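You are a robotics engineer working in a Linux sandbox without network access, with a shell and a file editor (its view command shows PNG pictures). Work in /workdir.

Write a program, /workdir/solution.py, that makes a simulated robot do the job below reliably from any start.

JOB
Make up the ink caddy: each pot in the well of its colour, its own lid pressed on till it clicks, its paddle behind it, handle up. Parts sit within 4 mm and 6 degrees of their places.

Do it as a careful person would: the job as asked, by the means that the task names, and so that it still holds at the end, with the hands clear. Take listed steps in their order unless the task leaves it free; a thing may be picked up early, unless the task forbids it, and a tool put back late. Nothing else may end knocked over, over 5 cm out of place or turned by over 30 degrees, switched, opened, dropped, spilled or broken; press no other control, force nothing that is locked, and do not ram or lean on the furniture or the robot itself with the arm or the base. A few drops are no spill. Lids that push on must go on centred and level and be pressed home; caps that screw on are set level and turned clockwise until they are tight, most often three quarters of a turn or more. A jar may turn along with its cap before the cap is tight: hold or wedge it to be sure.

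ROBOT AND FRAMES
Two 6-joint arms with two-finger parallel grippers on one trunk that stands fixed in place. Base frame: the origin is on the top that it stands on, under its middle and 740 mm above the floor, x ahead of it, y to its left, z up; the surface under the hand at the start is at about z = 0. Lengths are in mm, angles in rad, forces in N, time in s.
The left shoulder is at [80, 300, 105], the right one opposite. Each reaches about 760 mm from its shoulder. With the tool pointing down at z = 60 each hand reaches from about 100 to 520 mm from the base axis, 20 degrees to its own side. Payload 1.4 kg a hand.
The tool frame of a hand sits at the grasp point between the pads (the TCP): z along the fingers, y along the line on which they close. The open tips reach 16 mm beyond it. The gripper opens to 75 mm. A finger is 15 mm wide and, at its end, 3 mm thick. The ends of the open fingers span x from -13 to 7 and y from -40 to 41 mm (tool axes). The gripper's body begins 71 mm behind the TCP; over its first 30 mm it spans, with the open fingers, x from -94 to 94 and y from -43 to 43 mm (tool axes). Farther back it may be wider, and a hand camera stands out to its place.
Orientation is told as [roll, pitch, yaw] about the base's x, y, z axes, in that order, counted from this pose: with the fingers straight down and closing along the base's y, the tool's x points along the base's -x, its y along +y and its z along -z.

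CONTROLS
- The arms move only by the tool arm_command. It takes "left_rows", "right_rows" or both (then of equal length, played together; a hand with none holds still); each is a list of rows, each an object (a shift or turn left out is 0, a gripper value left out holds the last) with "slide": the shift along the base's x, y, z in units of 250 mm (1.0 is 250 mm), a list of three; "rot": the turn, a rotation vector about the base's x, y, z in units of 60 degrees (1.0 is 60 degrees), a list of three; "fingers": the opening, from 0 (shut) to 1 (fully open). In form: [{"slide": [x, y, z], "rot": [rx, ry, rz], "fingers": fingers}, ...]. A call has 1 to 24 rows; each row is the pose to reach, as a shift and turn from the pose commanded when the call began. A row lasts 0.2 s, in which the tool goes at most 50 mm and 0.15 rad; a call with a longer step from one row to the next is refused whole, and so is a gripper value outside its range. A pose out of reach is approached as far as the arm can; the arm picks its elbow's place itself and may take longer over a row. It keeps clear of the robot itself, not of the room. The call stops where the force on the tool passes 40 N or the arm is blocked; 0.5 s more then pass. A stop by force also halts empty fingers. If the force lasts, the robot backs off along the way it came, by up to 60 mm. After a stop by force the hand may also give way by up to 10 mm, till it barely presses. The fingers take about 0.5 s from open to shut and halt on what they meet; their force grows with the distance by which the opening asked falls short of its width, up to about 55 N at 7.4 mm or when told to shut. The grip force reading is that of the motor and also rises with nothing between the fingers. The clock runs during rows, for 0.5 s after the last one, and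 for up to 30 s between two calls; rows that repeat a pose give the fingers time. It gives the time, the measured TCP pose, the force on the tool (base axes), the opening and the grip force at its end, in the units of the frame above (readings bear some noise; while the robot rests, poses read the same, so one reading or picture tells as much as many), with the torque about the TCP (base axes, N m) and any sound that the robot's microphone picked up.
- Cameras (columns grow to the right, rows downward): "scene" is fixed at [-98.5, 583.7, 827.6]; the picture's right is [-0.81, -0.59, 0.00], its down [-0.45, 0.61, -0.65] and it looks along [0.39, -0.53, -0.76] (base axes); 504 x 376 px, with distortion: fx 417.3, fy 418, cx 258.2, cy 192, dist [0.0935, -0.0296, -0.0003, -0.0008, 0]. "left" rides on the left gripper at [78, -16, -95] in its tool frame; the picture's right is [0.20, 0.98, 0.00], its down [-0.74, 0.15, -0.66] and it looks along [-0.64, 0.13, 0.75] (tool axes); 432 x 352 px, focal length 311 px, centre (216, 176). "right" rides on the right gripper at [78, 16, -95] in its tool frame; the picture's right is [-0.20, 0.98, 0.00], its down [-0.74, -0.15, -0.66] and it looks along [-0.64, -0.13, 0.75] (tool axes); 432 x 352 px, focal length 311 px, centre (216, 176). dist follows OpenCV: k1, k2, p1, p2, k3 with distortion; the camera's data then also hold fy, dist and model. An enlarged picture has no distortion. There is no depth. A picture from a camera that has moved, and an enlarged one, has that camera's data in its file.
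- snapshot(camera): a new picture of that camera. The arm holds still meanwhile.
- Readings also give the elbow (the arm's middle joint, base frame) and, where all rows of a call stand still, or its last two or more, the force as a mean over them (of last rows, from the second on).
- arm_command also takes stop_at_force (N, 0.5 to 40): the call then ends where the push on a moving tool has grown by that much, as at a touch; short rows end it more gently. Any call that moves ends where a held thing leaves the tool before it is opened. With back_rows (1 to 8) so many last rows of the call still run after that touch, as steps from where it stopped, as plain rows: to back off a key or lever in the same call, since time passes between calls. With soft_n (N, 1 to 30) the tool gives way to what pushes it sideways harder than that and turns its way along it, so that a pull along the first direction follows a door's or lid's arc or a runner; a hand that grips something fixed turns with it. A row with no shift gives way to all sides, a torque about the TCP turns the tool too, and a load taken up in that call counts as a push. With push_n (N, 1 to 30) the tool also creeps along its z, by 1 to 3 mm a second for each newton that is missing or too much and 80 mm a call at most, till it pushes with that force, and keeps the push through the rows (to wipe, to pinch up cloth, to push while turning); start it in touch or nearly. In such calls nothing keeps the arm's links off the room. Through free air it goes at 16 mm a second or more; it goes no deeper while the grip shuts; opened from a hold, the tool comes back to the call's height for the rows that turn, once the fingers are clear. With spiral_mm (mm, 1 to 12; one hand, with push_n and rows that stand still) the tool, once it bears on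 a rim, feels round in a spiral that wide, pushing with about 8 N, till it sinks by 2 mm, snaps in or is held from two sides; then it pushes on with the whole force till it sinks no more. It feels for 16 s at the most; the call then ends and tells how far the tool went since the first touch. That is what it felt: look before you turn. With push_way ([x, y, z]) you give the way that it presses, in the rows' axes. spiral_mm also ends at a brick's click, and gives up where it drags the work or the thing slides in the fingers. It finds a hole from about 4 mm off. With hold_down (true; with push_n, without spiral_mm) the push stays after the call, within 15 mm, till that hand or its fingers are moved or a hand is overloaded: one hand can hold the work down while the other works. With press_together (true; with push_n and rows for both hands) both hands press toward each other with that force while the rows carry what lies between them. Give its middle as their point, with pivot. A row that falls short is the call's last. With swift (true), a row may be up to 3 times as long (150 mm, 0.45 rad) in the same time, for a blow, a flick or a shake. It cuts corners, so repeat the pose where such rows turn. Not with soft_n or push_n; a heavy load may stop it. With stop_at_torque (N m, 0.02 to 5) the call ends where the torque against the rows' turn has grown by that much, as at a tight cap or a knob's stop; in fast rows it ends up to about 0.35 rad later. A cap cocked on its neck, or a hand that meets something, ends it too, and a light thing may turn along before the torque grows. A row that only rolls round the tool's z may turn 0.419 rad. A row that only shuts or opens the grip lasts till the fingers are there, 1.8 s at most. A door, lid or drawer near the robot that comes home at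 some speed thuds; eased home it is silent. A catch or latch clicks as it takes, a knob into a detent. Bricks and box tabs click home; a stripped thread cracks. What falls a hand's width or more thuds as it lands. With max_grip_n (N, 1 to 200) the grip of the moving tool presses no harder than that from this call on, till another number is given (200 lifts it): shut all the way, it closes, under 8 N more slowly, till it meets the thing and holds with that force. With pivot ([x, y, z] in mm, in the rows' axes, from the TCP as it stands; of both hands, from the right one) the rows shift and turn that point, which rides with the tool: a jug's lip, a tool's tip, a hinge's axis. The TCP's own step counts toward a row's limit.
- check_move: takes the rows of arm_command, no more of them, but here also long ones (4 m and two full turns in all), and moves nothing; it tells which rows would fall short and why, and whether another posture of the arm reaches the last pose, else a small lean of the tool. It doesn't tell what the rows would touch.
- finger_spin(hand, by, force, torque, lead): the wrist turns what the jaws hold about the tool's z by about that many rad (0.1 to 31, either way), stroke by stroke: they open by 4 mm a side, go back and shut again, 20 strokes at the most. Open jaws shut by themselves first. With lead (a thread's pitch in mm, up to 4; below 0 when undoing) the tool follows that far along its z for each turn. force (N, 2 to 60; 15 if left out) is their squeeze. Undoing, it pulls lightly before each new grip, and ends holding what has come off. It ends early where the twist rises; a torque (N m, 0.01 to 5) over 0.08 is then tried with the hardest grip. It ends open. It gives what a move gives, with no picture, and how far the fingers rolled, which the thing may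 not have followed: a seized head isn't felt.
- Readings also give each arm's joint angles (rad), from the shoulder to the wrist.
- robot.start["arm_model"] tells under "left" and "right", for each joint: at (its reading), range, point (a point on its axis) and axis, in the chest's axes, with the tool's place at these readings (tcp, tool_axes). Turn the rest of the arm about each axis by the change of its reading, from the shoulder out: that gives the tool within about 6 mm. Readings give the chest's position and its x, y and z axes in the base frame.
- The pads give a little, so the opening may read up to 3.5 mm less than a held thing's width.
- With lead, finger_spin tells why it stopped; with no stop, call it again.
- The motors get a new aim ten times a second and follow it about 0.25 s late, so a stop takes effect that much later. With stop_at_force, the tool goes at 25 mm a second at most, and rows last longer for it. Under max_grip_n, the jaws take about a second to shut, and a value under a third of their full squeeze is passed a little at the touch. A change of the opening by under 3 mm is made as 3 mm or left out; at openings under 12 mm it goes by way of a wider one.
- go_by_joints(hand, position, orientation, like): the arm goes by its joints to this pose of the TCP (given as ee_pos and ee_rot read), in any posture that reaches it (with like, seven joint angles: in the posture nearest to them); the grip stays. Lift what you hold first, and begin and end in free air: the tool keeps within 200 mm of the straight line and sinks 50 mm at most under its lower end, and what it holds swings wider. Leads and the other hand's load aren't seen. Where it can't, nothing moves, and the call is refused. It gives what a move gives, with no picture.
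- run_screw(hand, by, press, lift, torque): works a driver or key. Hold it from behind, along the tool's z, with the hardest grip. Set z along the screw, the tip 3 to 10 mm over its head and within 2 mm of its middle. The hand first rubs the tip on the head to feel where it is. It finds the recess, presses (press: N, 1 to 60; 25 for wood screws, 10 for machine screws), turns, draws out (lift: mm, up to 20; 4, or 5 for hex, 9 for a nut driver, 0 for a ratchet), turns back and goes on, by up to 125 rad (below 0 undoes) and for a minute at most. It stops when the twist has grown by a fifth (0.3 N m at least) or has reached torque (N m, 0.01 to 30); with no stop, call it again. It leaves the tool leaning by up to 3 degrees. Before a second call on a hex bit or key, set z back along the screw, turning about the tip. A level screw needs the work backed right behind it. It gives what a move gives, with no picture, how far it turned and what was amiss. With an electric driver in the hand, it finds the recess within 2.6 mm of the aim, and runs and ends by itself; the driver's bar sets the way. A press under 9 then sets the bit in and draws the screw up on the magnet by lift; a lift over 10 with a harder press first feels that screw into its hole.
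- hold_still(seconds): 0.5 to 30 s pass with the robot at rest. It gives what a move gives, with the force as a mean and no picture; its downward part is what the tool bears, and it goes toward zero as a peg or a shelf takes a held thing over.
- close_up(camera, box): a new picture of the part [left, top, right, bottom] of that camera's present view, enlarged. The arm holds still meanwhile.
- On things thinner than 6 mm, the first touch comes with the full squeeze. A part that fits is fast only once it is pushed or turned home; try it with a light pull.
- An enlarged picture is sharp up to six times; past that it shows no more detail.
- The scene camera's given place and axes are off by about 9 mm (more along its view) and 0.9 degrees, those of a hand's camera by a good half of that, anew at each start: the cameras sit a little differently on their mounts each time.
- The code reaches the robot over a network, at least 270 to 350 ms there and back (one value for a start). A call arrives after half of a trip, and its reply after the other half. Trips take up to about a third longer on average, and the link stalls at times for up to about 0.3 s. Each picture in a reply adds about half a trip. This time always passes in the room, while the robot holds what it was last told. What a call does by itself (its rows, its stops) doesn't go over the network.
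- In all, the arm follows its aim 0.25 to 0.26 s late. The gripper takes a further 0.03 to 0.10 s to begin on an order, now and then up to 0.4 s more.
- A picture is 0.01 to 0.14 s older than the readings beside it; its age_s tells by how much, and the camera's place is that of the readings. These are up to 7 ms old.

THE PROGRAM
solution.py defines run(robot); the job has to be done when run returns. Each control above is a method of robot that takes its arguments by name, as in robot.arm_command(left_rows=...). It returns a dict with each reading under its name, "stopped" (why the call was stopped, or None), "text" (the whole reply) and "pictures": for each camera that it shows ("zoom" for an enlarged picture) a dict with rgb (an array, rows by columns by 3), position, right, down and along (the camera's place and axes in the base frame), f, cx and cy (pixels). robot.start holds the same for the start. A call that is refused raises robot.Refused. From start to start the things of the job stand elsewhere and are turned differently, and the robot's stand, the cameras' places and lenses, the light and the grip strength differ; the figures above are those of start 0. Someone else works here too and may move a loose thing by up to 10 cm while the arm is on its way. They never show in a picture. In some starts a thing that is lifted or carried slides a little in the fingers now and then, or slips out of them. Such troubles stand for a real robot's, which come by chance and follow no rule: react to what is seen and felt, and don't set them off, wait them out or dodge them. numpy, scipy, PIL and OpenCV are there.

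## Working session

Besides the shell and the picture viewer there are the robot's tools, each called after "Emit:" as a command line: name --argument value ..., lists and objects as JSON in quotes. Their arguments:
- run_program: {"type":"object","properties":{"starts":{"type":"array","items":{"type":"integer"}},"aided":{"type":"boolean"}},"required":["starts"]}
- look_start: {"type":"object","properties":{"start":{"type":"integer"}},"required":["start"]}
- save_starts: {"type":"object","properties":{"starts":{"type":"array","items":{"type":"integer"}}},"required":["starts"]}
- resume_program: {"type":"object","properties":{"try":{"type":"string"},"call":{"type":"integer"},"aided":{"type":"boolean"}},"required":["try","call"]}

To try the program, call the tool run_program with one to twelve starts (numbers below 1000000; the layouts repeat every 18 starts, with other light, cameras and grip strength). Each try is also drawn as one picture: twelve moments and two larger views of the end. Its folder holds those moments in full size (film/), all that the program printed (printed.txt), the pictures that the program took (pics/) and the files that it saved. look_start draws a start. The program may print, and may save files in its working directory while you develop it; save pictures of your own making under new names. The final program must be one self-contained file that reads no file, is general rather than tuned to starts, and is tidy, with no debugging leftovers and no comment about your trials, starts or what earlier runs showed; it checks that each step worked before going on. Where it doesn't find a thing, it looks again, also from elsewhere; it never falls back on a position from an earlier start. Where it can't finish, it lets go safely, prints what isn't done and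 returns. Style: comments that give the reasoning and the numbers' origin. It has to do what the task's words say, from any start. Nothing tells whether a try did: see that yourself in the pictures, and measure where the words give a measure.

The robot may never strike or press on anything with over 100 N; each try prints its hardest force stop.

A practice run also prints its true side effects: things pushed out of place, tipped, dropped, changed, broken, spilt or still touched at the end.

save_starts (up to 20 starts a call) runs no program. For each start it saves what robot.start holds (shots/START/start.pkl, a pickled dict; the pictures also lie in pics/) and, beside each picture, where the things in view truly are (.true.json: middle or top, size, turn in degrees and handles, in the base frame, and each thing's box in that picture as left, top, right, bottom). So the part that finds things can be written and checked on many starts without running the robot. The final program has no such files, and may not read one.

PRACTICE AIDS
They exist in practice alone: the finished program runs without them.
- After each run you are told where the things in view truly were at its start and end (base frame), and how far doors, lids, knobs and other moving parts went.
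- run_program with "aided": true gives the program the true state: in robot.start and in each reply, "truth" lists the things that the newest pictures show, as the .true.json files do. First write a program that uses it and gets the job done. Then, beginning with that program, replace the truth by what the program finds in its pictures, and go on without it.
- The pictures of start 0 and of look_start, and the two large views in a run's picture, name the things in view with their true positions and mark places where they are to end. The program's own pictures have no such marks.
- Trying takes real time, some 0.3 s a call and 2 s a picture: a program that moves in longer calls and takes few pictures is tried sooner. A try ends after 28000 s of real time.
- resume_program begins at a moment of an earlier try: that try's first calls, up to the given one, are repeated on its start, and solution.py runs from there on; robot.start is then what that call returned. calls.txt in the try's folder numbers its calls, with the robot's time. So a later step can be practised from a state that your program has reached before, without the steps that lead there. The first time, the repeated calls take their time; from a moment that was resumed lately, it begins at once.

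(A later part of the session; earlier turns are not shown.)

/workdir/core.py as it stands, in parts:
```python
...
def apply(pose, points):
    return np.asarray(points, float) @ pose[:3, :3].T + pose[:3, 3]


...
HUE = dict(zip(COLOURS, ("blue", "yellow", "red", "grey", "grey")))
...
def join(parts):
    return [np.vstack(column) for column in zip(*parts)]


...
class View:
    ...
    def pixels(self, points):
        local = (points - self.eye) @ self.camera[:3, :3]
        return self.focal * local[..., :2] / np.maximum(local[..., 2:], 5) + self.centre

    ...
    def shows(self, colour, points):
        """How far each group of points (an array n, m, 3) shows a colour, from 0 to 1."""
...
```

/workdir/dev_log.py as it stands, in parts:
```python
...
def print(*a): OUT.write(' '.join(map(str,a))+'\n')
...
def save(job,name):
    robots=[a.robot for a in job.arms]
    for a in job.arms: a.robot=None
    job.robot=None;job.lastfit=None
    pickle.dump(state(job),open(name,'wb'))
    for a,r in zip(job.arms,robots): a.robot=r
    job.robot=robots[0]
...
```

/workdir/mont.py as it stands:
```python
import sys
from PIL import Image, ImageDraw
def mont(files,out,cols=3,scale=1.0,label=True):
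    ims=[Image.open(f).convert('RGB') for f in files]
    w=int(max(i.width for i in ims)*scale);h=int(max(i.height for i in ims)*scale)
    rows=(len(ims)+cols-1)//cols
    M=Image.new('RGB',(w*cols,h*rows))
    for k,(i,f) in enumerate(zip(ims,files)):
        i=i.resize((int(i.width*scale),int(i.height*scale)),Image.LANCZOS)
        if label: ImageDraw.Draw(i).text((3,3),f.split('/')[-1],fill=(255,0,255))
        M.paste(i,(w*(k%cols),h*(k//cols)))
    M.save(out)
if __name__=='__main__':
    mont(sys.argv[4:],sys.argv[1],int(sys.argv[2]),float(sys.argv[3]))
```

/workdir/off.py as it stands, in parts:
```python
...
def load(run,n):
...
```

```bash
cd /workdir && cat src/f_job.py; cat dev_log.py dev6.py build.py ed.py
```

```text
# ---------------------------------------------------------------- the job

GAP = 10.0     # a load is lined up this far over the mouth that it is to enter
STEADY = 480   # farther from its foot than this, an arm lands a millimetre or two off
# Leaning gives reach, and lifts the fingers' base over the paddles. Past 30 degrees the fingers
# hide a paddle's blade from the camera.
LEANS = rad([10, 14, 18, 22, 26, 30, 5, 0])
TURNS = rad(sorted(range(-90, 91, 10), key=abs))   # how the hand may turn on a round thing
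AMPLE = 10.0   # more room than this round the hand gains nothing


class Berth:
    """A place for a thing, on a carrier or on the table, that takes in `depth` mm of it."""

    def __init__(self, carrier, place, depth, yaw=np.pi / 2):
        self.carrier, self.local, self.depth = carrier, upright(place, yaw), depth

    @property
    def pose(self):
        return self.carrier.pose @ self.local if self.carrier else self.local

    def take(self, thing):
        thing.carrier, thing.local = self.carrier, self.local
        thing.floor = self.local[2, 3] + (self.carrier.floor if self.carrier else 0)
        thing.sunk = self.depth if self.depth and not isinstance(thing, Lid) else -1.0


def grip_on(thing, lean):
    """The tool's pose in the frame of the thing that it takes.

    The pads' lowest corner stands 5 mm short of the thing's axis, so that they bear on a line.
    """
    pose = tool_pose((0, 0, 0), 0.0, lean)
    return shifted(pose, (-5, 0, thing.tips) - apply(pose, (7, 0, 16)))


def hold_of(arm):
    """The tool's pose in the frame of its load's berth.

    The tool keeps its lean for as long as that leaves the load within its slant of upright.
    """
    held, slant = inv(arm.load.local), arm.load.slant
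    return frame(turn=(0, np.clip(lean_of(held) - lean_of(arm.aimed_pose), -slant, slant), 0)) @ held


class Job(Cell):
    """The steps of the job. `origin` is where the last load was taken from."""

    def __init__(self, robot):
        super().__init__(robot)
        self.failures, self.clicked, self.origin = (Trouble, robot.Refused), set(), None
        self.setbacks = collections.Counter()

    def berth(self, thing):
        caddy = self.caddy
        x = caddy.station(thing.colour)
        if isinstance(thing, Pot):
            return Berth(caddy, (x, caddy.WELL_Y, caddy.DECK - caddy.WELL), caddy.WELL)
        if isinstance(thing, Lid):
            return Berth(self.pots[self.lids.index(thing)], (0, 0, 41), 11.0)
        return Berth(caddy, (x, caddy.SLOT_Y, caddy.RAIL - caddy.SLOT), caddy.SLOT)

    def is_home(self, thing):
        """Whether a part is in its berth, which then holds it to within 2 mm and 4 degrees."""
        berth = self.berth(thing)
        return (thing.carrier is berth.carrier and norm((thing.local - berth.local)[:3, 3]) < 9
                and (thing in self.clicked or not isinstance(thing, Lid)))

    def access(self, arm, thing, pose, grip):
        """The best heading from which the hand reaches a thing at a pose, and the room it leaves.

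        Room is what is left to the things round about, and nearness to the arm's own limits is
        counted as lack of room. A rad of turn off the arm's line is worth 3 mm of it.
        """
        place, line = pose[:3, 3], arm.heading_to(pose[:3, 3])
        own = [part for part in self.known(self.caddy) if norm(part.pose[:2, 3] - place[:2]) < 10]
        points, merit, best = hand_points(thing.width + 16), -np.inf, (None, -np.inf)
        for turn in [wrap(yaw_of(pose) - line, np.pi)] if thing.turns else TURNS:
            if AMPLE - 3 * abs(turn) <= merit:
                break
            way = [upright((*place[:2], z), line + turn) @ grip for z in np.linspace(place[2], CARRY, 5)]
            ends = [arm.solve(tool, spare=-0.05) for tool in way[::4]]
            if all(end is not None for end in ends):
                room = min(np.interp(min(map(arm.leeway, ends)), (-0.05, 0.06, 0.1), (-3, 2, AMPLE)),
                           self.room(way, points, self.caddy, thing, *own).min())
                if room - 3 * abs(turn) > merit:
                    merit, best = room - 3 * abs(turn), (line + turn, room)
        return best

    def lean_for(self, arm, thing, *poses):
        """The best lean with which an arm holds a thing at all these poses, and the least room.

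        A rad off the usual lean is worth 10 mm of room, and each go that has failed with it 2 mm.
        """
        merit, best = -np.inf, (None, -np.inf)
        for lean in LEANS:
            cost = 10 * abs(lean - LEANS[0]) + 2 * self.setbacks[thing, arm, lean]
            if AMPLE - cost > merit:
                rooms = [self.access(arm, thing, pose, grip_on(thing, lean))[1] for pose in poses]
                # The tightest place counts most.
                if np.mean(rooms + [min(rooms)] * 2) - cost > merit:
                    merit, best = np.mean(rooms + [min(rooms)] * 2) - cost, (lean, min(rooms))
        return best

    def relays(self, thing):
        """Places at which one arm can leave a thing for the other: free slots, or the table."""
        if isinstance(thing, Paddle):
            slots = [self.berth(paddle) for paddle in self.paddles]
            return [slot for slot in slots if self.room([slot.pose], [20 * UP], self.caddy, thing)[0] > 15]
        spots = [Berth(None, (x, y, 0), 0.0) for x in (190, 170, 150) for y in (0, -50, 50)]
        return [spot for spot in spots if self.room([spot.pose], [10 * UP], thing)[0] > 70]

    def route(self, thing, berth):
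        """The arm that takes the thing next, its lean, and where it puts the thing.

        A plan has one leg, or a leg for each arm if that spares them a long stretch.
        """
        def effort(plan):
            stretch = max(arm.reach(end.pose) for arm, *ends in plan for end in ends)
            return max(stretch, STEADY), len(plan), stretch

        plans = [[(arm, thing, berth)] for arm in self.arms]
        plans += [[(arm, thing, relay), (self.other(arm), relay, berth)] for relay in self.relays(thing)
                  if norm((relay.pose - thing.pose)[:2, 3]) > 20 for arm in self.arms]
        most, best = -1.0, None
        for plan in sorted(plans, key=effort):
            leans, rooms = zip(*(self.lean_for(arm, thing, start.pose, stop.pose) for arm, start, stop in plan))
            if min(rooms) > most:
                most, best = min(rooms), (plan[0][0], leans[0], plan[0][2])
            if most >= 2:
                break
        if not best:
            raise Trouble(f"the arms can't take the {thing} to its place")
        return best

    def pick(self, arm, thing, lean):
        """Looks at a part from afar and from close by, takes it, and lifts it."""
        self.park(self.other(arm))
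        grip, arm.opening = grip_on(thing, lean), thing.width + 18

        def tool(lift=0.0):
            # A paddle leans in its holder, so its handle counts, not its foot.
            x, y, _ = apply(thing.pose, (thing.tips + 10) * UP)
            return upright((x, y, thing.pose[2, 3] + lift), heading) @ grip

        def stays():
            planned, view = tool(), arm.view(arm.picture())
            if thing.carrier:
                self.locate_caddy(view)
            self.refresh(view, thing)
            if not self.locate(thing, view):
                raise Trouble(f"the {thing} isn't seen where it was")
            return norm(tool()[:3, 3] - planned[:3, 3]) < 12

        clear = thing.height - thing.tips + 10
        for _ in range(3):
            heading, room = self.access(arm, thing, thing.pose, grip)
            if room < -2:
                raise Trouble(f"the {arm.side} hand can't get at the {thing}")
            self.approach(arm, tool(CARRY - thing.floor))
            if stays():
                arm.move([tool(max(clear, CARRY - thing.floor)), tool(clear)], 14)
                if stays():
                    break
        else:
            raise Trouble(f"the {thing} doesn't stay in place")
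        if norm(arm.pose[:2, 3] - tool()[:2, 3]) > 2:
            arm.settle(tool(clear), (0, 0, 0), 1.5)
        arm.move([tool()], 8, 2.5)
        # A paddle that is held fast wedges in its holder; held lightly, it gives way to it.
        arm.grip(0.0, 8 if isinstance(thing, Paddle) else 200)
        # The pads give, so the opening reads up to 3.5 mm less than the thing's width.
        if not -5 < arm.width - thing.width < 3:
            arm.grip(thing.width + 18)
            arm.move([tool(clear)], 8)
            raise Trouble(f"the {arm.side} hand has missed the {thing}")
        self.origin = Berth(thing.carrier, thing.local[:3, 3], max(0, thing.sunk), yaw_of(thing.local))
        arm.load, thing.carrier, thing.local, thing.sunk = thing, arm, inv(grip), -1.0
        arm.resync()
        start = arm.aimed_pose
        arm.move([shifted(start, (self.origin.depth + 6) * UP)], 6)
        if isinstance(thing, Paddle):
            blade = apply(thing.pose, list(itertools.product([-2], (-4, 0, 4), (10, 13, 16))))
            if arm.view(arm.picture()).shows(HUE[thing.colour], blade[None])[0] < 0.45:
                arm.move([start], 6)
                self.release(arm, self.origin)
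                raise Trouble(f"the {thing} doesn't come out of its holder")
            arm.grip(0.0)
        arm.move([shifted(start, (CARRY - thing.floor) * UP)], 12)

    def sight_load(self, arm, view, enlarged):
        """Measures how the thing sits in the hand. The pads fix its side and roll, little else."""
        thing, pivot = arm.load, frame((arm.load.tips + 8) * UP)
        best = self.fit(thing, view, thing.pose, (4, 0.7, 4, 0.012, thing.slant / 2, 0.005), 3, enlarged)
        enough = 1.15 * best.count
        # It may have slid or swung in the fingers; that is believed if it fits clearly better.
        for drop, pitch in itertools.product((0, -4, 5, 12), (0, 0.08, -0.08)) if best.share < 0.85 else ():
            guess = shifted(thing.pose @ pivot @ frame(turn=(0, pitch, 0)) @ inv(pivot), -drop * UP)
            fit = self.fit(thing, view, guess, (5, 0.7, 5, 0.012, 0.1, 0.005), 3, enlarged)
            if fit.count > enough:
                best, enough = fit, fit.count
        if best.share < 0.5 or best.count < 18:
            raise Trouble(f"the {thing} isn't seen in the {arm.side} hand")
        thing.put(best.pose, arm)
        return best

    def sight(self, arm, berth):
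        """Measures the load and its berth in the same picture; tells whether the berth is seen."""
        thing, view, enlarged = arm.load, arm.view(arm.picture()), []
        if isinstance(thing, Paddle):
            # Only its width tells how far off the blade is, and that takes an enlarged picture.
            enlarged = [arm.view(arm.picture(apply(thing.pose, [-12 * UP, 50 * UP])))]
        self.sight_load(arm, view, enlarged)
        if berth.carrier and not self.locate_caddy(view, enlarged):
            return False
        if isinstance(berth.carrier, Pot):
            # The lid hides most of its pot, which has less than a millimetre of play in the well.
            pot, middle = berth.carrier, self.berth(berth.carrier).pose
            fit = self.fit(pot, view, middle, (0.8, 0.8, 0.2, 0.003, 0.003, 1e-4), 2)
            pot.put(fit.pose if fit.share > 0.6 else middle, self.caddy)
        return True

    def place(self, arm, berth):
        """Carries the load to a berth, lines it up by sight, puts it in and lets go."""
        thing = arm.load

        def tool(lift, nudge=0.0):
            return upright(berth.pose[:3, 3] + lift * UP + nudge * level(heading), heading) @ hold_of(arm)

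        # A picture tells least about the way along the line of sight, so further goes shift that way.
        hover, nudges = berth.depth + GAP, [0, 0, 1.5, -1.5]
        for _ in range(6):
            heading, room = self.access(arm, thing, berth.pose, hold_of(arm))
            if room < -4:
                raise Trouble(f"the {arm.side} hand can't reach the place for the {thing}")
            planned, high = berth.pose[:3, 3], CARRY - berth.pose[2, 3]
            self.approach(arm, tool(high))
            if not self.sight(arm, berth):
                self.find_caddy(arm)
                continue
            if norm(berth.pose[:3, 3] - planned) > 12:
                continue
            if thing.turns:
                heading += wrap(yaw_of(berth.pose) - heading, np.pi)
            arm.move([tool(high), tool(hover + 12)], 12)
            for _ in range(4):
                arm.settle(tool(hover, nudges[0]), thing.local[:3, 3], 0.6)
                seen = self.sight(arm, berth)
                miss = norm((arm.pose - tool(hover, nudges[0]))[:2] @ thing.local[:, 3])
                if not seen or miss > 12 or miss < 0.8 and tilt_of(thing.pose) < thing.slant + rad(1):
                    break
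            if seen and miss < 2:
                if self.insert(arm, berth):
                    return self.release(arm, berth)
                nudges.append(nudges.pop(0))
            arm.move([shifted(arm.aimed_pose, (CARRY - apply(arm.aimed_pose, thing.local[:3, 3])[2]) * UP)], 8)
        raise Trouble(f"the {thing} doesn't go into its place")

    def insert(self, arm, berth):
        """Lowers the lined-up load straight into its berth; tells whether it has gone home.

        The arm is soft, about 0.55 N for each mm that it is held up, and that sets the force.
        """
        thing, start, height = arm.load, arm.aimed_pose, (arm.load.pose - berth.pose)[2, 3]
        arm.clicked = False

        def lower(depth, step):
            arm.glide([shifted(start, -(height + depth) * UP)], step)
            return (thing.pose - berth.pose)[2, 3]

        if berth.depth and lower(16 - berth.depth, 3) > berth.depth - 6 and not arm.clicked:
            print(f"the {thing} has met the rim of its place")
            return False
        if not isinstance(berth.carrier, Pot):
            return lower(3, 3) < 4 or lower(12, 3) < 4
        # A lid clicks at about 12 N; 49 mm give a good twice that.
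        for depth in range(13, 50, 4):
            if not arm.clicked:
                lower(depth, 1.5)
        if arm.clicked:
            self.clicked.add(thing)
        return arm.clicked

    def release(self, arm, berth):
        thing, held, arm.load = arm.load, arm.pose, None
        berth.take(thing)
        arm.play([arm.posture] * 2)   # so that the hand doesn't drop as it opens
        arm.grip(thing.width + 10)
        arm.move([shifted(held, (thing.height - thing.tips + 12) * UP)], 8)

    def let_go(self):
        """Puts a load back where it was taken, or at a relay; failing that, down where the hand is."""
        for arm in self.arms:
            for berth in [self.origin] + self.relays(arm.load) if arm.load else ():
                if arm.load:
                    self.attempt(self.place, arm, berth)
            if arm.load:
                self.attempt(arm.glide, [shifted(arm.aimed_pose, -arm.load.pose[2, 3] * UP)], 3, stop_at_force=8)
            if arm.load:
                self.attempt(self.release, arm, Berth(None, arm.load.pose[:3, 3], 0.0))

    def attempt(self, step, *args, **options):
        """Does a step; tells whether it has worked, and prints why not."""
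        try:
            step(*args, **options)
        except self.failures as failure:
            print(failure)
            return False
        return True

    def carry(self, thing, arm, lean, stop):
        try:
            self.pick(arm, thing, lean)
            self.place(arm, stop)
        except Slip:
            # Over a berth it has most likely dropped into that; the next look will tell.
            for berth in (self.origin, stop):
                if norm((thing.pose - berth.pose)[:2, 3]) < 10:
                    berth.take(thing)
            raise

    def check(self, things, arm):
        """Looks where parts are. Those that are home sit more exactly than a picture tells."""
        for thing in self.hunt(things, arm):
            print(f"the {thing} isn't found")
            thing.carrier = thing.local = None
        for thing in filter(self.is_home, things):
            self.berth(thing).take(thing)

    def bring(self, thing):
        """Takes a part to its place. After each go, good or bad, a look tells where it is."""
        for _ in range(6):
            if thing.local is None or self.is_home(thing):
                return
            arm, lean, stop = self.route(thing, self.berth(thing))
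            if not self.attempt(self.carry, thing, arm, lean, stop):
                self.setbacks[thing, arm, lean] += 1
                self.let_go()
            self.check([thing], arm)

    def work(self):
        """Pots, then lids, then paddles, as on the leaflet; then a look at the whole.

        The farthest places come first: their parts may need a halt on the way, in a free slot.
        """
        for things, arm in ((self.pots, self.left), (self.lids, self.right), (self.paddles, self.right)):
            pairs = sorted(zip(things, self.pots), key=lambda pair: -arm.reach(self.berth(pair[1]).pose))
            for thing, pot in pairs:
                if things is not self.lids or self.is_home(pot):
                    self.attempt(self.bring, thing)
        bare = [pot for pot, lid in zip(self.pots, self.lids) if lid.carrier is not pot]
        self.check(bare + self.lids + self.paddles, self.right)

    def undone(self):
        return [thing for thing in self.parts if not self.is_home(thing)]


def run(robot):
    job = Job(robot)
    if job.attempt(job.survey):
        for _ in range(2):
            if job.undone():
                job.attempt(job.work)
    job.let_go()
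    for arm in job.arms:
        job.attempt(job.park, arm)
    undone = ", ".join(map(str, job.undone()))
    print(f"not done: {undone}" if undone else "the caddy is made up")
import pickle,time,os,traceback,sys
OUT=open('log.txt','w',buffering=1)
def print(*a): OUT.write(' '.join(map(str,a))+'\n')
from PIL import Image
np.set_printoptions(suppress=True,precision=1,linewidth=200)
CAP=900
class Spy:
    def __init__(s,robot): s.r=robot;s.start=robot.start;s.Refused=robot.Refused;s.n=0;s.keys=None;s.loud=False
    def __getattr__(s,name):
        def call(**k):
            if s.n>=CAP: raise SystemError('call cap')
            r=getattr(s.r,name)(**k);s.n+=1;s.last=r
            if name=='arm_command':
                s.keys=s.keys or set(r)
                extra={x:r[x] for x in r if x not in s.keys and 'allow a turn' not in x and 'mean force' not in x}
                side='left' if 'left_rows' in k else 'right'
                if r['stopped'] or extra: print(f'  #{s.n} stopped',r['stopped'],extra)
                if s.loud: print(f'  #{s.n}',side,'pos',np.array(r[side+'_ee_pos']),'F',np.array(r[side+'_wrist_force']),'w',r[side+'_gripper_width'],r[side+'_gripper_force'])
                odd=[l for l in r['text'].split('\n') if not l.startswith(('left_','right_','t:','chest')) and 'allow a turn' not in l]
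                if odd and s.odd!=odd: print(f'  #{s.n} text',odd)
                s.odd=odd
            return r
        return call
    odd=None
SPY=[None];SHOTS=[];FITS=[]
def pose_txt(P): return f"{P[:3,3]} tilt {np.degrees(turn_of(inv(upright(0,yaw_of(P)))@P))[:2]} yaw {np.degrees(yaw_of(P)):.1f}"
def spy_on(cls,name,after):
    old=getattr(cls,name)
    def new(self,*a,**k):
        out=old(self,*a,**k);after(self,out,*a);return out
    setattr(cls,name,new)
def _fit(self,fit,thing,view,*a):
    self.lastfit=fit
    if not SHOTS or SHOTS[-1][0] is not view.rgb: flush();SHOTS.append([view.rgb,view,{},SPY[0].n])
    old=SHOTS[-1][2].get(str(thing))
    if fit.good or not old or not old[0].good: SHOTS[-1][2][str(thing)]=(fit,thing.edges(apply(inv(fit.pose),view.eye))[0])
def flush():
    while SHOTS:
        rgb,view,fits,n=SHOTS.pop();im=cv2.resize((255*rgb**.8*(.7+.3*view.open[...,None])).astype('uint8'),None,fx=2,fy=2,interpolation=cv2.INTER_CUBIC)
        for name,(fit,pts) in fits.items():
            for u in view.pixels(apply(fit.pose,pts))*2: cv2.circle(im,tuple(np.clip(u,-9,9999).astype(int)),1,(0,255,0) if fit.good else (255,0,255),-1)
        cv2.putText(im,str(n),(5,22),0,.8,(255,255,0),2);os.makedirs('ov',exist_ok=True);Image.fromarray(im).save(f'ov/{n:03d}.jpg',quality=85)
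def ftxt(f): return f"[{f.count} {f.share:.2f} r{f.resemblance:.2f} v{f.visible:.2f}]"
spy_on(Cell,'fit',_fit)
spy_on(Cell,'calibrate',lambda s,m,a:print('calib',a.side,m,np.degrees(a.offsets),a.mount[:3,3],'z',a.stance[2,3].round(1),pose_txt(s.caddy.pose),'#',SPY[0].n))
spy_on(Cell,'hunt',lambda s,left,things,a:print('hunt #',SPY[0].n,'missing',[str(t) for t in left],[f'{t} {t.pose[:3,3]} {t.floor:.0f}' for t in things if t.local is not None]))
spy_on(Job,'route',lambda s,o,t,b:print(f'== {t} #{SPY[0].n}',o[0].side,round(np.degrees(o[1])),'direct' if o[2] is b else 'RELAY',o[2].pose[:3,3]))
def _load(s,o,a,v,e):
    SHOTS[-1][2][str(a.load)]=(o,a.load.edges(apply(inv(o.pose),v.eye))[0]);o.good=True
    print(f'  load #{SPY[0].n}',ftxt(o),'in hand',a.load.local[:3,3],pose_txt(a.load.pose))
spy_on(Job,'sight_load',_load)
spy_on(Cell,'locate_caddy',lambda s,o,v,*e:print(f'  caddy',o,ftxt(s.lastfit),pose_txt(s.caddy.pose)))
spy_on(Job,'sight',lambda s,o,a,b:print(f'  miss',(a.load.pose-b.pose)[:3,3],ftxt(s.lastfit) if isinstance(b.carrier,Pot) else ''))
spy_on(Job,'insert',lambda s,o,a,b:print(f'  insert #{SPY[0].n}',o,(a.load.pose-b.pose)[:3,3],'aim',(a.aimed_pose-a.pose)[:3,3],'F',np.array(SPY[0].last[a.side+'_wrist_force'])))
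spy_on(Cell,'locate',lambda s,o,t,v:(t.carrier or not o) and t.local is not None and print(f'  locate #{SPY[0].n}',t,o,ftxt(s.lastfit),(t.pose-s.berth(t).pose)[:3,3] if t.carrier else ''))
spy_on(Arm,'grip',lambda s,o,w,*q:print(f'  grip #{SPY[0].n}',w,'->',s.width,o[s.side+'_gripper_force'],'at',s.pose[:3,3]))
_move=Arm.move
def move(s,corners,*a):
    try: return _move(s,corners,*a)
    except Trouble as e:
        print(f'  held #{SPY[0].n}',(s.pose-corners[-1])[:3,3],'F',np.array(SPY[0].last[s.side+'_wrist_force']),'lean',np.degrees(lean_of(s.pose)).round(),'yaw',np.degrees(yaw_of(s.pose)).round());raise
Arm.move=move
spy_on(Arm,'settle',lambda s,o,g,p,t:print(f'  settle #{SPY[0].n}',apply(s.pose,p)-apply(g,p)))
def save(job,name):
    robots=[a.robot for a in job.arms]
    for a in job.arms: a.robot=None
    job.robot=None;job.lastfit=None
    pickle.dump(state(job),open(name,'wb'))
    for a,r in zip(job.arms,robots): a.robot=r
    job.robot=robots[0]
def state(job):
    th=[job.caddy]+job.parts;ref=lambda x:None if x is None else ('a',job.arms.index(x)) if x in job.arms else ('t',th.index(x))
    return dict(n=SPY[0].n,things=[{**t.__dict__,'carrier':ref(t.carrier),'parts':None,'berth':None} for t in th],arms=[{**a.__dict__,'load':ref(a.load)} for a in job.arms])
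def restore(robot,name):
    S=pickle.load(open(name,'rb'));now=robot.start;robot.start=pickle.load(open(os.path.dirname(name)+'/start.pkl','rb'));job=Job(robot);robot.n=S['n']
    th=[job.caddy]+job.parts;ref=lambda x:x and (job.arms if x[0]=='a' else th)[x[1]]
    for t,d in zip(th,S['things']): t.__dict__.update(d);t.carrier=ref(d['carrier'])
    for a,d in zip(job.arms,S['arms']): a.__dict__.update(d);a.load=ref(d['load']);a.robot=robot
    return job
def begin(robot,resume=None):
    SPY[0]=robot=Spy(robot)
    JOB[0]=job=restore(robot,resume) if resume else Job(robot)
    pickle.dump(robot.start,open('start.pkl','wb'))
    return job
def mark(job): save(job,f'at{SPY[0].n}.pkl')
JOB=[None]
def _pic(arm,pic,*a):
    os.makedirs('views',exist_ok=True)
    S=state(JOB[0]);S['arms']=[{**d,'robot':None} for d in S['arms']]
    pickle.dump(dict(S,pic=pic,side=arm.side,truth=SPY[0].last.get('truth')),open(f'views/{SPY[0].n:03d}.pkl','wb'))
spy_on(Arm,'picture',_pic)

def _shows(s,o,c,p):
    if p.shape[:2]==(1,9): print(f'  free #{SPY[0].n}',o,'row',np.degrees(JOB[0].row).round(1),[pose_txt(a.load.pose) for a in JOB[0].arms if a.load])
spy_on(View,'shows',_shows)
_run=run
_Job=Job
def run(robot):
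    global Job
    job=begin(robot);Job=lambda r:job
    try: _run(SPY[0])
    except BaseException: traceback.print_exc(file=OUT)
    print('END',SPY[0].n);flush()
import sys,glob
parts=[open(f).read() for f in sorted(glob.glob('/workdir/src/*.py'))]
text=''.join(parts)
open('/workdir/core.py','w').write(text)
for extra in sys.argv[1:]: text+='\n\n'+open(extra).read()
open('/workdir/solution.py','w').write(text)
print(text.count('\n'),'lines')
def sub(path, old, new, count=1):
    s=open('src/'+path).read()
    assert s.count(old)==count,(path,old,s.count(old))
    open('src/'+path,'w').write(s.replace(old,new))
```

```bash
cd /workdir && for f in off.py t23.py t27.py t28.py t29.py t31.py t33.py; do echo "### $f"; cat $f; done
```

```text
### off.py
"""offline: load a saved view with the job state"""
import os,sys
os.makedirs('/tmp/off',exist_ok=True);HERE=os.getcwd();os.chdir('/tmp/off')
exec(open('/workdir/core.py').read()+open('/workdir/dev_log.py').read());os.chdir(HERE)
import builtins;print=builtins.print
class R:
    Refused=Exception
def load(run,n):
    r=R();r.start=None;SPY[0]=s=Spy(r);s.start=None
    S=pickle.load(open(f'/workdir/runs/{run}/views/{n:03d}.pkl','rb'))
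    s.start=pickle.load(open(f'/workdir/runs/{run}/start.pkl','rb'));job=Job(s);s.n=n
    th=[job.caddy]+job.parts;ref=lambda x:x and (job.arms if x[0]=='a' else th)[x[1]]
    for t,d in zip(th,S['things']): t.__dict__.update({k:v for k,v in d.items() if k not in ('parts','berth')});t.carrier=ref(d['carrier'])
    for a,d in zip(job.arms,S['arms']): a.__dict__.update(d);a.load=ref(d['load']);a.robot=s
    arm=getattr(job,S['side']);JOB[0]=job
    return job,arm,arm.view(S['pic'])
### t23.py
from data import *
import re
def T(run,n):
    S=pickle.load(open(f'runs/{run}/views/{n:03d}.pkl','rb'));return {t['name']:t for t in S['truth'] or []}
def picks(run,kind):
    L=open(f'runs/{run}/log.txt').read().split('\n');ns=sorted(int(os.path.basename(f)[:-4]) for f in glob.glob(f'runs/{run}/views/*.pkl'))
    for i,l in enumerate(L):
        if l.startswith('=='): cur=l.split()
        m=re.match(r'  grip #(\d+) 0.0',l)
        if m and cur[2]==kind:
            n=int(m[1]);yield cur,max(k for k in ns if k<n),min(k for k in ns if k>n),L[i+1:i+12]
if __name__=='__main__':
  for run in sorted(glob.glob('runs/'+sys.argv[1])):
    run=run[5:]
    for cur,a,b,L in picks(run,'paddle'):
        name=cur[1]+' ink paddle';t0=T(run,a).get(name);t1=T(run,b+1).get(name) or T(run,b).get(name)
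        job,arm,v=load(run,a);th=job.paddles[COLOURS.index(cur[1])]
        if th.floor>10: continue
        job.locate(th,v);nom=inv(grip_on(th,rad(float(cur[5]))))[:3,3]
        ld=[l for l in L if l.startswith('  load')]
        m=re.search(r'\[(.*?)\] in hand \[(.*?)\]',ld[-1]) if ld else None
        print(run[9:],cur[1],cur[5],a,'tilt0',t0 and t0['tilt'],'est',pose_txt(th.pose).split('tilt')[1],ftxt(job.lastfit),'| tilt1',t1 and t1['tilt'],m and m[1][:8],m and np.array(m[2].split(),float)-nom)
### t27.py
from t23 import *
import json
def truth(n):
    out={}
    for f in glob.glob(f'/workdir/shots/{n%18}/pics/*.true.json'):
        for t in json.load(open(f))['things']: out[t['name']]=t
    return out
def views(run): return sorted(int(os.path.basename(f)[:-4]) for f in glob.glob(f'runs/{run}/views/*.pkl'))
def state_of(run,n): return pickle.load(open(f'runs/{run}/views/{n:03d}.pkl','rb'))
if __name__=='__main__':
  for run in sys.argv[1:]:
    T=truth(int(run.split('start')[1]));last=None
    for n in views(run):
        S=state_of(run,n);row=[]
        for c,t in zip(COLOURS,S['things'][11:]):
            if t['local'] is None or t['carrier']: row.append('      -      ');continue
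            e=apply(t['local'],29*UP)[:2]-T[c+' ink paddle']['centre'][:2]
            row.append(f'{e[0]:6.1f} {e[1]:5.1f} ')
        if row!=last and any('.' in r for r in row): print(n,'|'.join(row))
        last=row
### t28.py
from t27 import *
from t24 import pitch
for run in sorted(glob.glob('runs/'+sys.argv[1])):
    run=run[5:];ns=views(run);T=truth(int(run.split('start')[1]))
    for cur,a,b,L in picks(run,'paddle'):
        out=''
        for n in [k for k in ns if int(cur[3][1:])<k<=a]:
            job,arm,v=load(run,n);th=job.paddles[COLOURS.index(cur[1])]
            if th.floor>10: break
            f=job.fit_standing(th,v,th.pose,th.floor);s=job.search(th,v)
            e=lambda f:(apply(f.pose,29*UP)[:2]-T[cur[1]+' ink paddle']['centre'][:2])[0]
            out+=f' | {n} {ftxt(f)[:-7]}] {e(f):.0f} p{pitch(f.pose):.0f} '+(f'S {s.count} {e(s):.0f}' if s else 'S -')
        if out: print(run[9:],cur[1][:3],cur[5],out)
### t29.py
from t27 import *
def held(run,n):
    """n = the enlarged picture's number"""
    job,arm,z=load(run,n);_,_,v=load(run,n-1);job,arm,z=load(run,n)
    return job,arm,v,z
def draw(v,pts,box=None,s=3):
    im=cv2.resize((255*v.rgb**.7).astype('uint8'),None,fx=s,fy=s,interpolation=cv2.INTER_CUBIC)
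    for u in v.pixels(pts)*s: cv2.circle(im,tuple(np.clip(u,-9,9999).astype(int)),1,(0,255,0),-1)
    return im
if __name__=='__main__':
    ims=[]
    for a in sys.argv[1:]:
        run,n=a.split(':');run=run.replace('_','_start');job,arm,v,z=held(run,int(n));th=arm.load
        f=job.sight_load(arm,v,[z]);print(a,ftxt(f),th.local[:3,3],np.degrees(lean_of(inv(th.local))).round(1))
        pts=apply(th.pose,th.edges(apply(inv(th.pose),v.eye))[0]);im=draw(v,pts);c=int(v.pixels(pts)[:,0].mean()*3)
        ims.append(im[100:900,c-130:c+130])
    Image.fromarray(np.hstack(ims)).save('pics/m.png')
def inserts(pat):
    for run in sorted(glob.glob('runs/'+pat)):
        run=run[5:];ld=None
        for l in open(f'runs/{run}/log.txt'):
            if l.startswith('=='): cur=l.split()
            if l.startswith('  load'): ld=int(l.split()[1][1:])
            if l.startswith('  insert') and cur[2]=='paddle':
                m=re.match(r'  insert #\d+ (\w+) \[(.*?)\] aim \[(.*?)\]',l);yield run,cur,ld,m[1]=='True',np.array(m[2].split(),float),np.array(m[3].split(),float)
### t31.py
from t29 import *
import off
off.print=lambda *a:None
def grasps(pats=('028_*','029_*')):
  for pat in pats:
    for run in sorted(glob.glob('runs/'+pat)):
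        run=run[5:];g=None;cur=None
        for l in open(f'runs/{run}/log.txt'):
            if l.startswith('=='):
                if g and g['ns']: yield g
                g=None;cur=l.split()
            m=re.match(r'  grip #(\d+) 0.0 .* at \[(.*)\]',l)
            if m and cur[2]=='paddle' and not g:
                n=max(k for k in views(run) if k<int(m[1]));S=state_of(run,n);t=S['things'][11+COLOURS.index(cur[1])]
                g=dict(run=run,c=cur[1],lean=float(cur[5]),z=float(m[2].split()[2])-t['floor'],ns=[],done=False)
            if g and l.startswith('  load') and not g['done']: g['ns'].append(int(l.split()[1][1:]))
            if g and l.startswith('  insert'): g['done']=True
        if g and g['ns']: yield g
BAD={('028_start7','white'),('029_start4','blue')}
G=[g for g in grasps() if (g['run'],g['c']) not in BAD and not(g['c']=='red' and g['ns'][0] in(595,591))]
def evaluate(est,verbose=False):
    E=[];D=[];out=[]
    for g in G:
        L=None;es=[]
        for n in g['ns']:
            job,arm,v,z=held(g['run'],n);th=arm.load;hand=tool_pose((0,0,g['z']),0,rad(g['lean']))
            if L is None:
                nom=grip_on(th,rad(g['lean']));nom[2,3]=g['z'];L=inv(nom)
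            th.local=L;f=est(job,arm,v,z);L=th.local;es.append((hand@L)[2,3])
        E.append(es[-1]);D+=list(np.diff(es));out.append(f"{g['run'][2:].replace('_start','.')}{g['c'][:3]} "+' '.join(f'{e:.1f}' for e in es))
    if verbose: print(' | '.join(out))
    E=np.array(E);print(len(E),'mean',E.mean().round(2),'sd',E.std().round(2),'>3:',(abs(E-np.median(E))>3).sum(),'step rms',np.sqrt(np.mean(np.square(D))).round(2))
    return E
if __name__=='__main__': evaluate(lambda job,arm,v,z:job.sight_load(arm,v,[z]),True)
### t33.py
from t32 import *
import t32,off
def strength(f,th,vs):
    tot=[]
    for view in vs:
        e=th.edges(apply(inv(f.pose),view.eye));px=view.pixels(apply(f.pose,e[0]));found,nm,seen,met=view.measure(e,f.pose,2)
        a=view.sample(view.rgb,(found+1.5*nm)[:,None])[:,0];b=view.sample(view.rgb,(found-1.5*nm)[:,None])[:,0]
        s=norm((a-b)/(a+b+.1),axis=1)*met*np.exp(-.5*(((found-px)*nm).sum(1)/1.0)**2);tot.append((e[0][:,2],np.minimum(s,CAPS)))
    z,s=map(np.concatenate,zip(*tot));return s.sum()/CAPS
CAPS=.4
def est(job,arm,v,z):
    th=arm.load;pivot=frame((th.tips+8)*UP)
    best=job.fit(th,v,th.pose,(4,.7,4,.012,.04,.005),3,[z]);enough=1.1*strength(best,th,(v,z))
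    for drop,pitch in itertools.product((0,-4,4,8,12),(0,.08,-.08)):
        g=shifted(th.pose@pivot@frame(turn=(0,pitch,0))@inv(pivot),-drop*UP)
        f=job.fit(th,v,g,(5,.7,5,.012,.1,.005),4,[z]);s=strength(f,th,(v,z))
        if s>enough: best,enough=f,s
    th.put(best.pose,arm);LAST[:]=[best,v];return best
if __name__=='__main__':
    Paddle.outline=outline
    sheet(est) if sys.argv[1]=='s' else evaluate(est,True)
```

```bash
cd /workdir && cat t32.py; cat mock2.py; cat summ.py; cat raw.py
```

```text
from t31 import *
def median(v,k=11):
    m=copy.copy(v);m.rgb=cv2.GaussianBlur(cv2.medianBlur((v.rgb*255+.5).astype('uint8'),k).astype('float32')/255,(0,0),.6);return m
_out=Paddle.outline
def outline(self,eye):
    e=_out(self,eye)
    if self.sunk>0: return e
    top=(e[0][:,2]>97)&(abs(e[1][:,1])>.9);keep=(e[0][:,2]<51)
    return join([[c[keep] for c in e]]+[[c[top] for c in e]]*REP)
REP=4
def est(job,arm,v,z,log=None):
    th=arm.load;m=median(v);pivot=frame((th.tips+8)*UP)
    best=job.fit(th,m,th.pose,(4,.7,4,.012,.04,.005),3,[z]);enough=1.15*best.count
    for drop,pitch in itertools.product((0,-4,4,8,12),(0,.08,-.08)) if best.share<.85 else ():
        g=shifted(th.pose@pivot@frame(turn=(0,pitch,0))@inv(pivot),-drop*UP)
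        f=job.fit(th,m,g,(5,.7,5,.012,.1,.005),3,[z])
        if f.count>enough: best,enough=f,f.count
    th.put(best.pose,arm);LAST[:]=[best,m];return best
LAST=[]
def sheet(est):
    ims=[]
    for run,c,n,ok in pickle.load(open('ins.pkl','rb')):
        job,arm,v,z=held(run,n);th=arm.load;f=est(job,arm,v,z);v=LAST[1]
        top=v.pixels(apply(th.pose,[(3.6,0,99.6)]))[0];lo=v.pixels(apply(th.pose,[(0,0,60)]))[0];d=(top-lo)/norm(top-lo);t=d[::-1]*(1,-1)
        s=np.arange(-45,35,.5);w=np.arange(-20,20,.5);px=top+s[:,None,None]*d+w[None,:,None]*t
        im=(255*v.sample(v.rgb,px)**.8).astype('uint8');im[90,:14]=(0,255,0) if ok else (255,0,255);im[90,-14:]=im[90,0];im[:,0]=0
        cv2.putText(im,f'{len(ims)} {f.share:.2f}',(2,12),0,.4,(0,255,255),1);cv2.putText(im,f'{th.local[2,3]:.1f}',(2,26),0,.4,(0,255,255),1);ims.append(im)
    k=19
    while len(ims)%k: ims.append(0*ims[0])
    Image.fromarray(np.vstack([np.hstack(ims[i:i+k]) for i in range(0,len(ims),k)])).save('pics/m.png')
if __name__=='__main__':
    Paddle.outline=outline
    sheet(est) if sys.argv[1]=='s' else evaluate(est,True)
from mock import *
Mock.Refused=ValueError
import sys,time
for n in (map(int,sys.argv[1:]) if sys.argv[1:] else range(18)):
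    r=Mock(n);c=Job(r);r.attach(c);T=truth(n);t0=time.time()
    for a in c.arms: a.move([a.leaning(shifted(a.pose,30*UP))])
    for t in [c.caddy]+c.parts:
        P=tpose(t,T)
        if P is None: continue
        t.put(P);t.floor=P[2,3]
        if isinstance(t,Paddle): t.sunk=29
    c.sight=c.locate=c.locate_caddy=lambda *a:True;c.refresh=lambda *a:None
    def ins(a,b,i=c.insert): r=i(a,b);c.clicked.add(a.load);return True
    c.insert=ins;c.check=lambda *a:None
    for a in c.arms:
        a.view=lambda *k:type("V",(),dict(shows=lambda *a:[1]))()
        def grip(o,s=0,a=a,g=a.grip): g(o);a.width=max(a.width,cur.width)
        a.grip=grip
        def read(r,a=a,g=a.read): g(r);a.width=max(a.width,a.load.width if a.load else 0)
        a.read=read
    out=[];route=c.route
    def rt(t,b):
        x=route(t,b);out[-1]+=f" {x[0].side[0]}{np.degrees(x[1]):.0f}";return x
    c.route=rt
    for group,arm in ((c.pots,c.left),(c.lids,c.right),(c.paddles,c.right)):
        for cur in sorted(group,key=lambda t:-norm(c.berth(c.pots[COLOURS.index(t.colour)]).pose[:3,3]-arm.base)):
            if cur.local is None or isinstance(cur,Lid) and c.berth(cur).carrier.carrier is None: continue
            out.append(cur.colour[:3])
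            try: c.bring(cur)
            except Trouble as e:
                out[-1]+=f' !!{e}'
                for a in c.arms: a.load=None
                cur.put(c.berth(cur).pose,c.berth(cur).carrier)
        out.append('\n')
    print(n,c.caddy.pose[:2,3],r.calls,r.rows,round(time.time()-t0),'\n',','.join(out))
import sys,re,glob
for run in sys.argv[1:]:
  for d in sorted(glob.glob('runs/'+run)):
    L=open(d+'/log.txt').read().split('\n');print('##',d[5:]);seg=[]
    for l in L:
        if l.startswith('=='): seg.append([l])
        elif seg: seg[-1].append(l)
    last=None
    for s in seg:
        h=s[0].split();ins=[re.sub(r'\s+',' ',l.split('aim')[0][10:]) for l in s if l.startswith('  insert')]
        odd=[re.sub(r'the |\[.*?\]','',l)[:60] for l in s[1:] if l and not l.startswith((' ','hunt'))]+[l[:90] for l in s if 'stopped' in l and "'snap'" not in l or l.startswith('hunt') and 'missing []' not in l]
        line=f"{h[1]} {h[2]} {h[3]} {h[4][0]}{h[5]}{'*' if h[6]=='RELAY' else ''} s{sum(l.startswith('  miss') for l in s)} {' '.join(ins)} {'; '.join(dict.fromkeys(odd))}"
        key=re.sub(r'#\d+','',line)
        if key!=last: print(line[:230])
        last=key
import sys,pickle,numpy as np,cv2
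from PIL import Image
# raw.py out cols scale run:n ...
out,cols,scale=sys.argv[1],int(sys.argv[2]),float(sys.argv[3]);ims=[]
for a in sys.argv[4:]:
    run,n=a.split(':');run=run if 'start' in run else run.replace('_','_start')
    im=pickle.load(open(f'runs/{run}/views/{int(n):03d}.pkl','rb'))['pic']['rgb'].astype('uint8')
    im=cv2.resize(im,(int(432*scale),int(352*scale)),interpolation=cv2.INTER_CUBIC);cv2.putText(im,a,(4,im.shape[0]-6),0,.5,(255,255,0),1);ims.append(im)
while len(ims)%cols: ims.append(0*ims[0])
Image.fromarray(np.vstack([np.hstack(ims[i:i+cols]) for i in range(0,len(ims),cols)])).save(out)
```

```bash
cd /workdir && python3 mont.py pics/m.png 3 1 shots/0/pics/000_scene.png shots/15/pics/000_scene.png shots/4/pics/000_scene.png; python3 - <<'E'
import json,glob
for n in (0,15,4):
    T={}
    for f in glob.glob(f'/workdir/shots/{n}/pics/*.true.json'):
        for t in json.load(open(f))['things']: T[t['name']]=t
    print(n,[(k,[round(x) for x in t.get('centre',t.get('top'))],t.get('size')) for k,t in T.items() if not any(c in k for c in('blue','red','white','yellow'))])
E
cat mock.py
```

```text
0 [('ink caddy', [354, -8, 25], [330.0, 126.0, 50.0]), ('black ink pot', [270, 344, 35], [45.0, 45.0, 52.0]), ('black ink paddle', [411, -274, 59], [20.0, 10.0, 100.0]), ('black pot lid', [250, -360, 16], [50.0, 50.0, 14.0])]
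15 [('ink caddy', [339, -48, 25], [330.0, 126.0, 50.0]), ('black ink pot', [289, 251, 35], [45.0, 45.0, 52.0]), ('black ink paddle', [411, -324, 59], [20.0, 10.0, 100.0]), ('black pot lid', [251, -424, 16], [50.0, 50.0, 14.0])]
4 [('ink caddy', [372, -2, 25], [330.0, 126.0, 50.0]), ('black ink pot', [251, 331, 35], [45.0, 45.0, 52.0]), ('black ink paddle', [402, -287, 59], [20.0, 10.0, 100.0]), ('black pot lid', [232, -374, 16], [50.0, 50.0, 14.0])]
from core import *
import pickle,json,glob
np.set_printoptions(suppress=True,precision=2,linewidth=200)
class Mock:
    def __init__(s,n):
        s.start=pickle.load(open(f'/workdir/shots/{n}/start.pkl','rb'));s.r=dict(s.start);s.calls=0;s.rows=0
    def attach(s,c):
        s.arms={a.side:a for a in c.arms};s.cmd={a.side:a.command.copy() for a in c.arms};s.q={a.side:a.posture.copy() for a in c.arms}
    def arm_command(s,**k):
        side='left' if 'left_rows' in k else 'right';a=s.arms[side];C=s.cmd[side];last=C;s.calls+=1
        for row in k[side+'_rows']:
            P=frame(C[:3,3]+250*np.array(row['slide']),np.array(row['rot'])*np.pi/3)@shifted(C,-C[:3,3]);s.rows+=1
            assert norm(P[:3,3]-last[:3,3])<50 and norm(turn_of(P@inv(last)))<.15
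            last=P;q=a.inverse(P,s.q[side]+1e-3)
            assert q is not None,('unreachable row',side,P[:3,3])
            s.q[side]=np.clip(s.q[side],q-LAG,q+LAG)
        s.cmd[side]=last;T=a.forward(s.q[side])
        s.r[side+'_ee_pos']=T[:3,3];s.r[side+'_ee_rot']=Rotation.from_matrix((T@frame(turn=(0,np.pi,0)))[:3,:3]).as_euler('xyz')
        s.r[side+'_joint angles']=np.insert(s.q[side],2,0);s.r[side+'_gripper_width']=75*row['fingers'];s.r['stopped']=None
        return dict(s.r)
    def snapshot(s,camera): return s.start
def truth(n):
    out={}
    for f in glob.glob(f'/workdir/shots/{n}/pics/*.true.json'):
        for t in json.load(open(f))['things']: out[t['name']]=t
    return out
def tname(t): return 'ink caddy' if isinstance(t,Caddy) else t.colour+{Pot:' ink pot',Lid:' pot lid',Paddle:' ink paddle'}[type(t)]
def tpose(t,T):
    x=T.get(tname(t))
    return x and upright((*x['centre'][:2],x['foot_top_z'][0]),rad(x['yaw'])+(np.pi/2 if isinstance(t,Paddle) else 0))
if __name__=='__main__':
  for n in range(18):
    r=Mock(n);c=Cell(r);r.attach(c);T=truth(n)
    for a in c.arms: a.move(a.leaning(shifted(a.pose,30*UP)))
    for a in c.arms: c.park(a)
    class F: pose=tpose(c.caddy,T);share=.9;doubt=np.eye(6)*1e-6
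    c.search=c.fit=lambda *a:F
    for a in c.arms:
        a.find_fingers=lambda p:None;a.calibrate=lambda s,p:(p,len(s))
        print(c.calibrate(a),end=' ')
        for spot in ((200,0),(300,300),(380,330),(300,430),(380,450),(230,300)): c.overlook(a,(spot[0],spot[1]*a.outward))
        c.park(a)
    print(n,r.calls,r.rows,len(T))
```

View /workdir/pics/m.png

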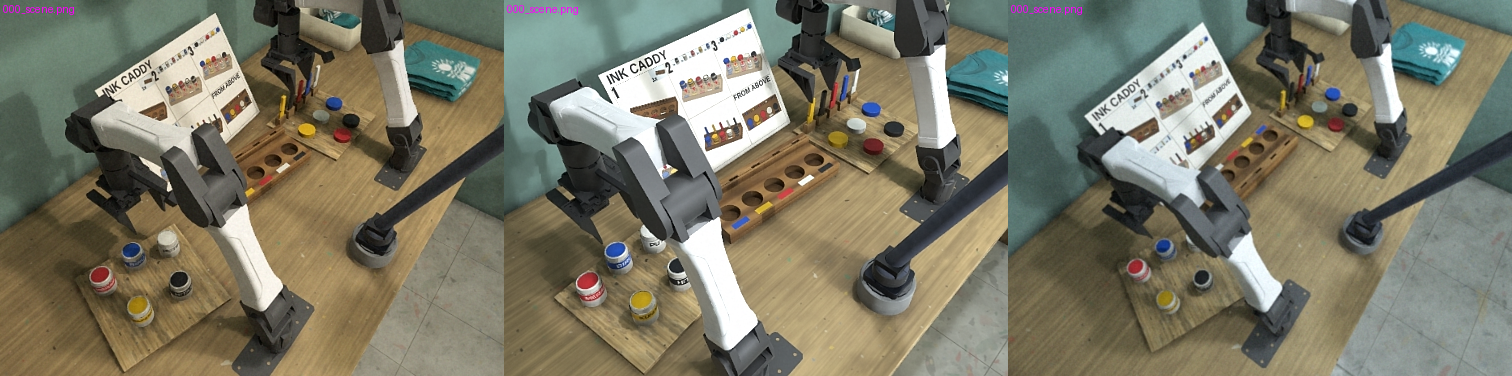

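```bash
cd /workdir && cat > t34.py <<'E'
from t27 import *
import off
off.print=lambda *a:None
rows=[];ims=[]
for run in sorted(glob.glob('runs/029_*')):
    run=run[5:]
    for l in open(f'runs/{run}/log.txt'):
        if l.startswith('  free'):
            n=int(l.split()[1][1:]);job,arm,v=load(run,n);th=arm.load;out=[]
            for xs,ys,zs in (([-2],(-4,0,4),(10,13,16)),([-2],(-4,0,4),(20,23,26)),([-2],(-3,3),(16,19,22,25))):
                out.append(v.shows(HUE[th.colour],apply(th.pose,list(itertools.product(xs,ys,zs)))[None])[0])
            rows.append(out)
            c=v.pixels(apply(th.pose,[(-2,0,20)]))[0].astype(int);im=(255*v.rgb**.7).astype('uint8').copy()
            for z in (0,16,26): u=v.pixels(apply(th.pose,[(-2,0,z)]))[0].astype(int);im[u[1],u[0]]=(0,255,0)
            im=cv2.resize(im[c[1]-36:c[1]+44,c[0]-28:c[0]+28],None,fx=2,fy=2,interpolation=cv2.INTER_CUBIC)
            cv2.putText(im,' '.join(f'{o:.1f}' for o in out),(2,12),0,.4,(0,255,255),1);ims.append(im)
print(np.sort(rows,axis=0)[:6].round(2).tolist())
k=12
while len(ims)%k: ims.append(0*ims[0])
Image.fromarray(np.vstack([np.hstack(ims[i:i+k]) for i in range(0,len(ims),k)])).save('pics/m.png')
E
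python3 t34.py
```

```text
[[0.25999999046325684, 0.7400000095367432, 0.6800000071525574], [0.5600000023841858, 0.9900000095367432, 0.9300000071525574], [0.8899999856948853, 0.9900000095367432, 0.9399999976158142], [0.949999988079071, 1.0, 0.9800000190734863], [1.0, 1.0, 1.0], [1.0, 1.0, 1.0]]
```

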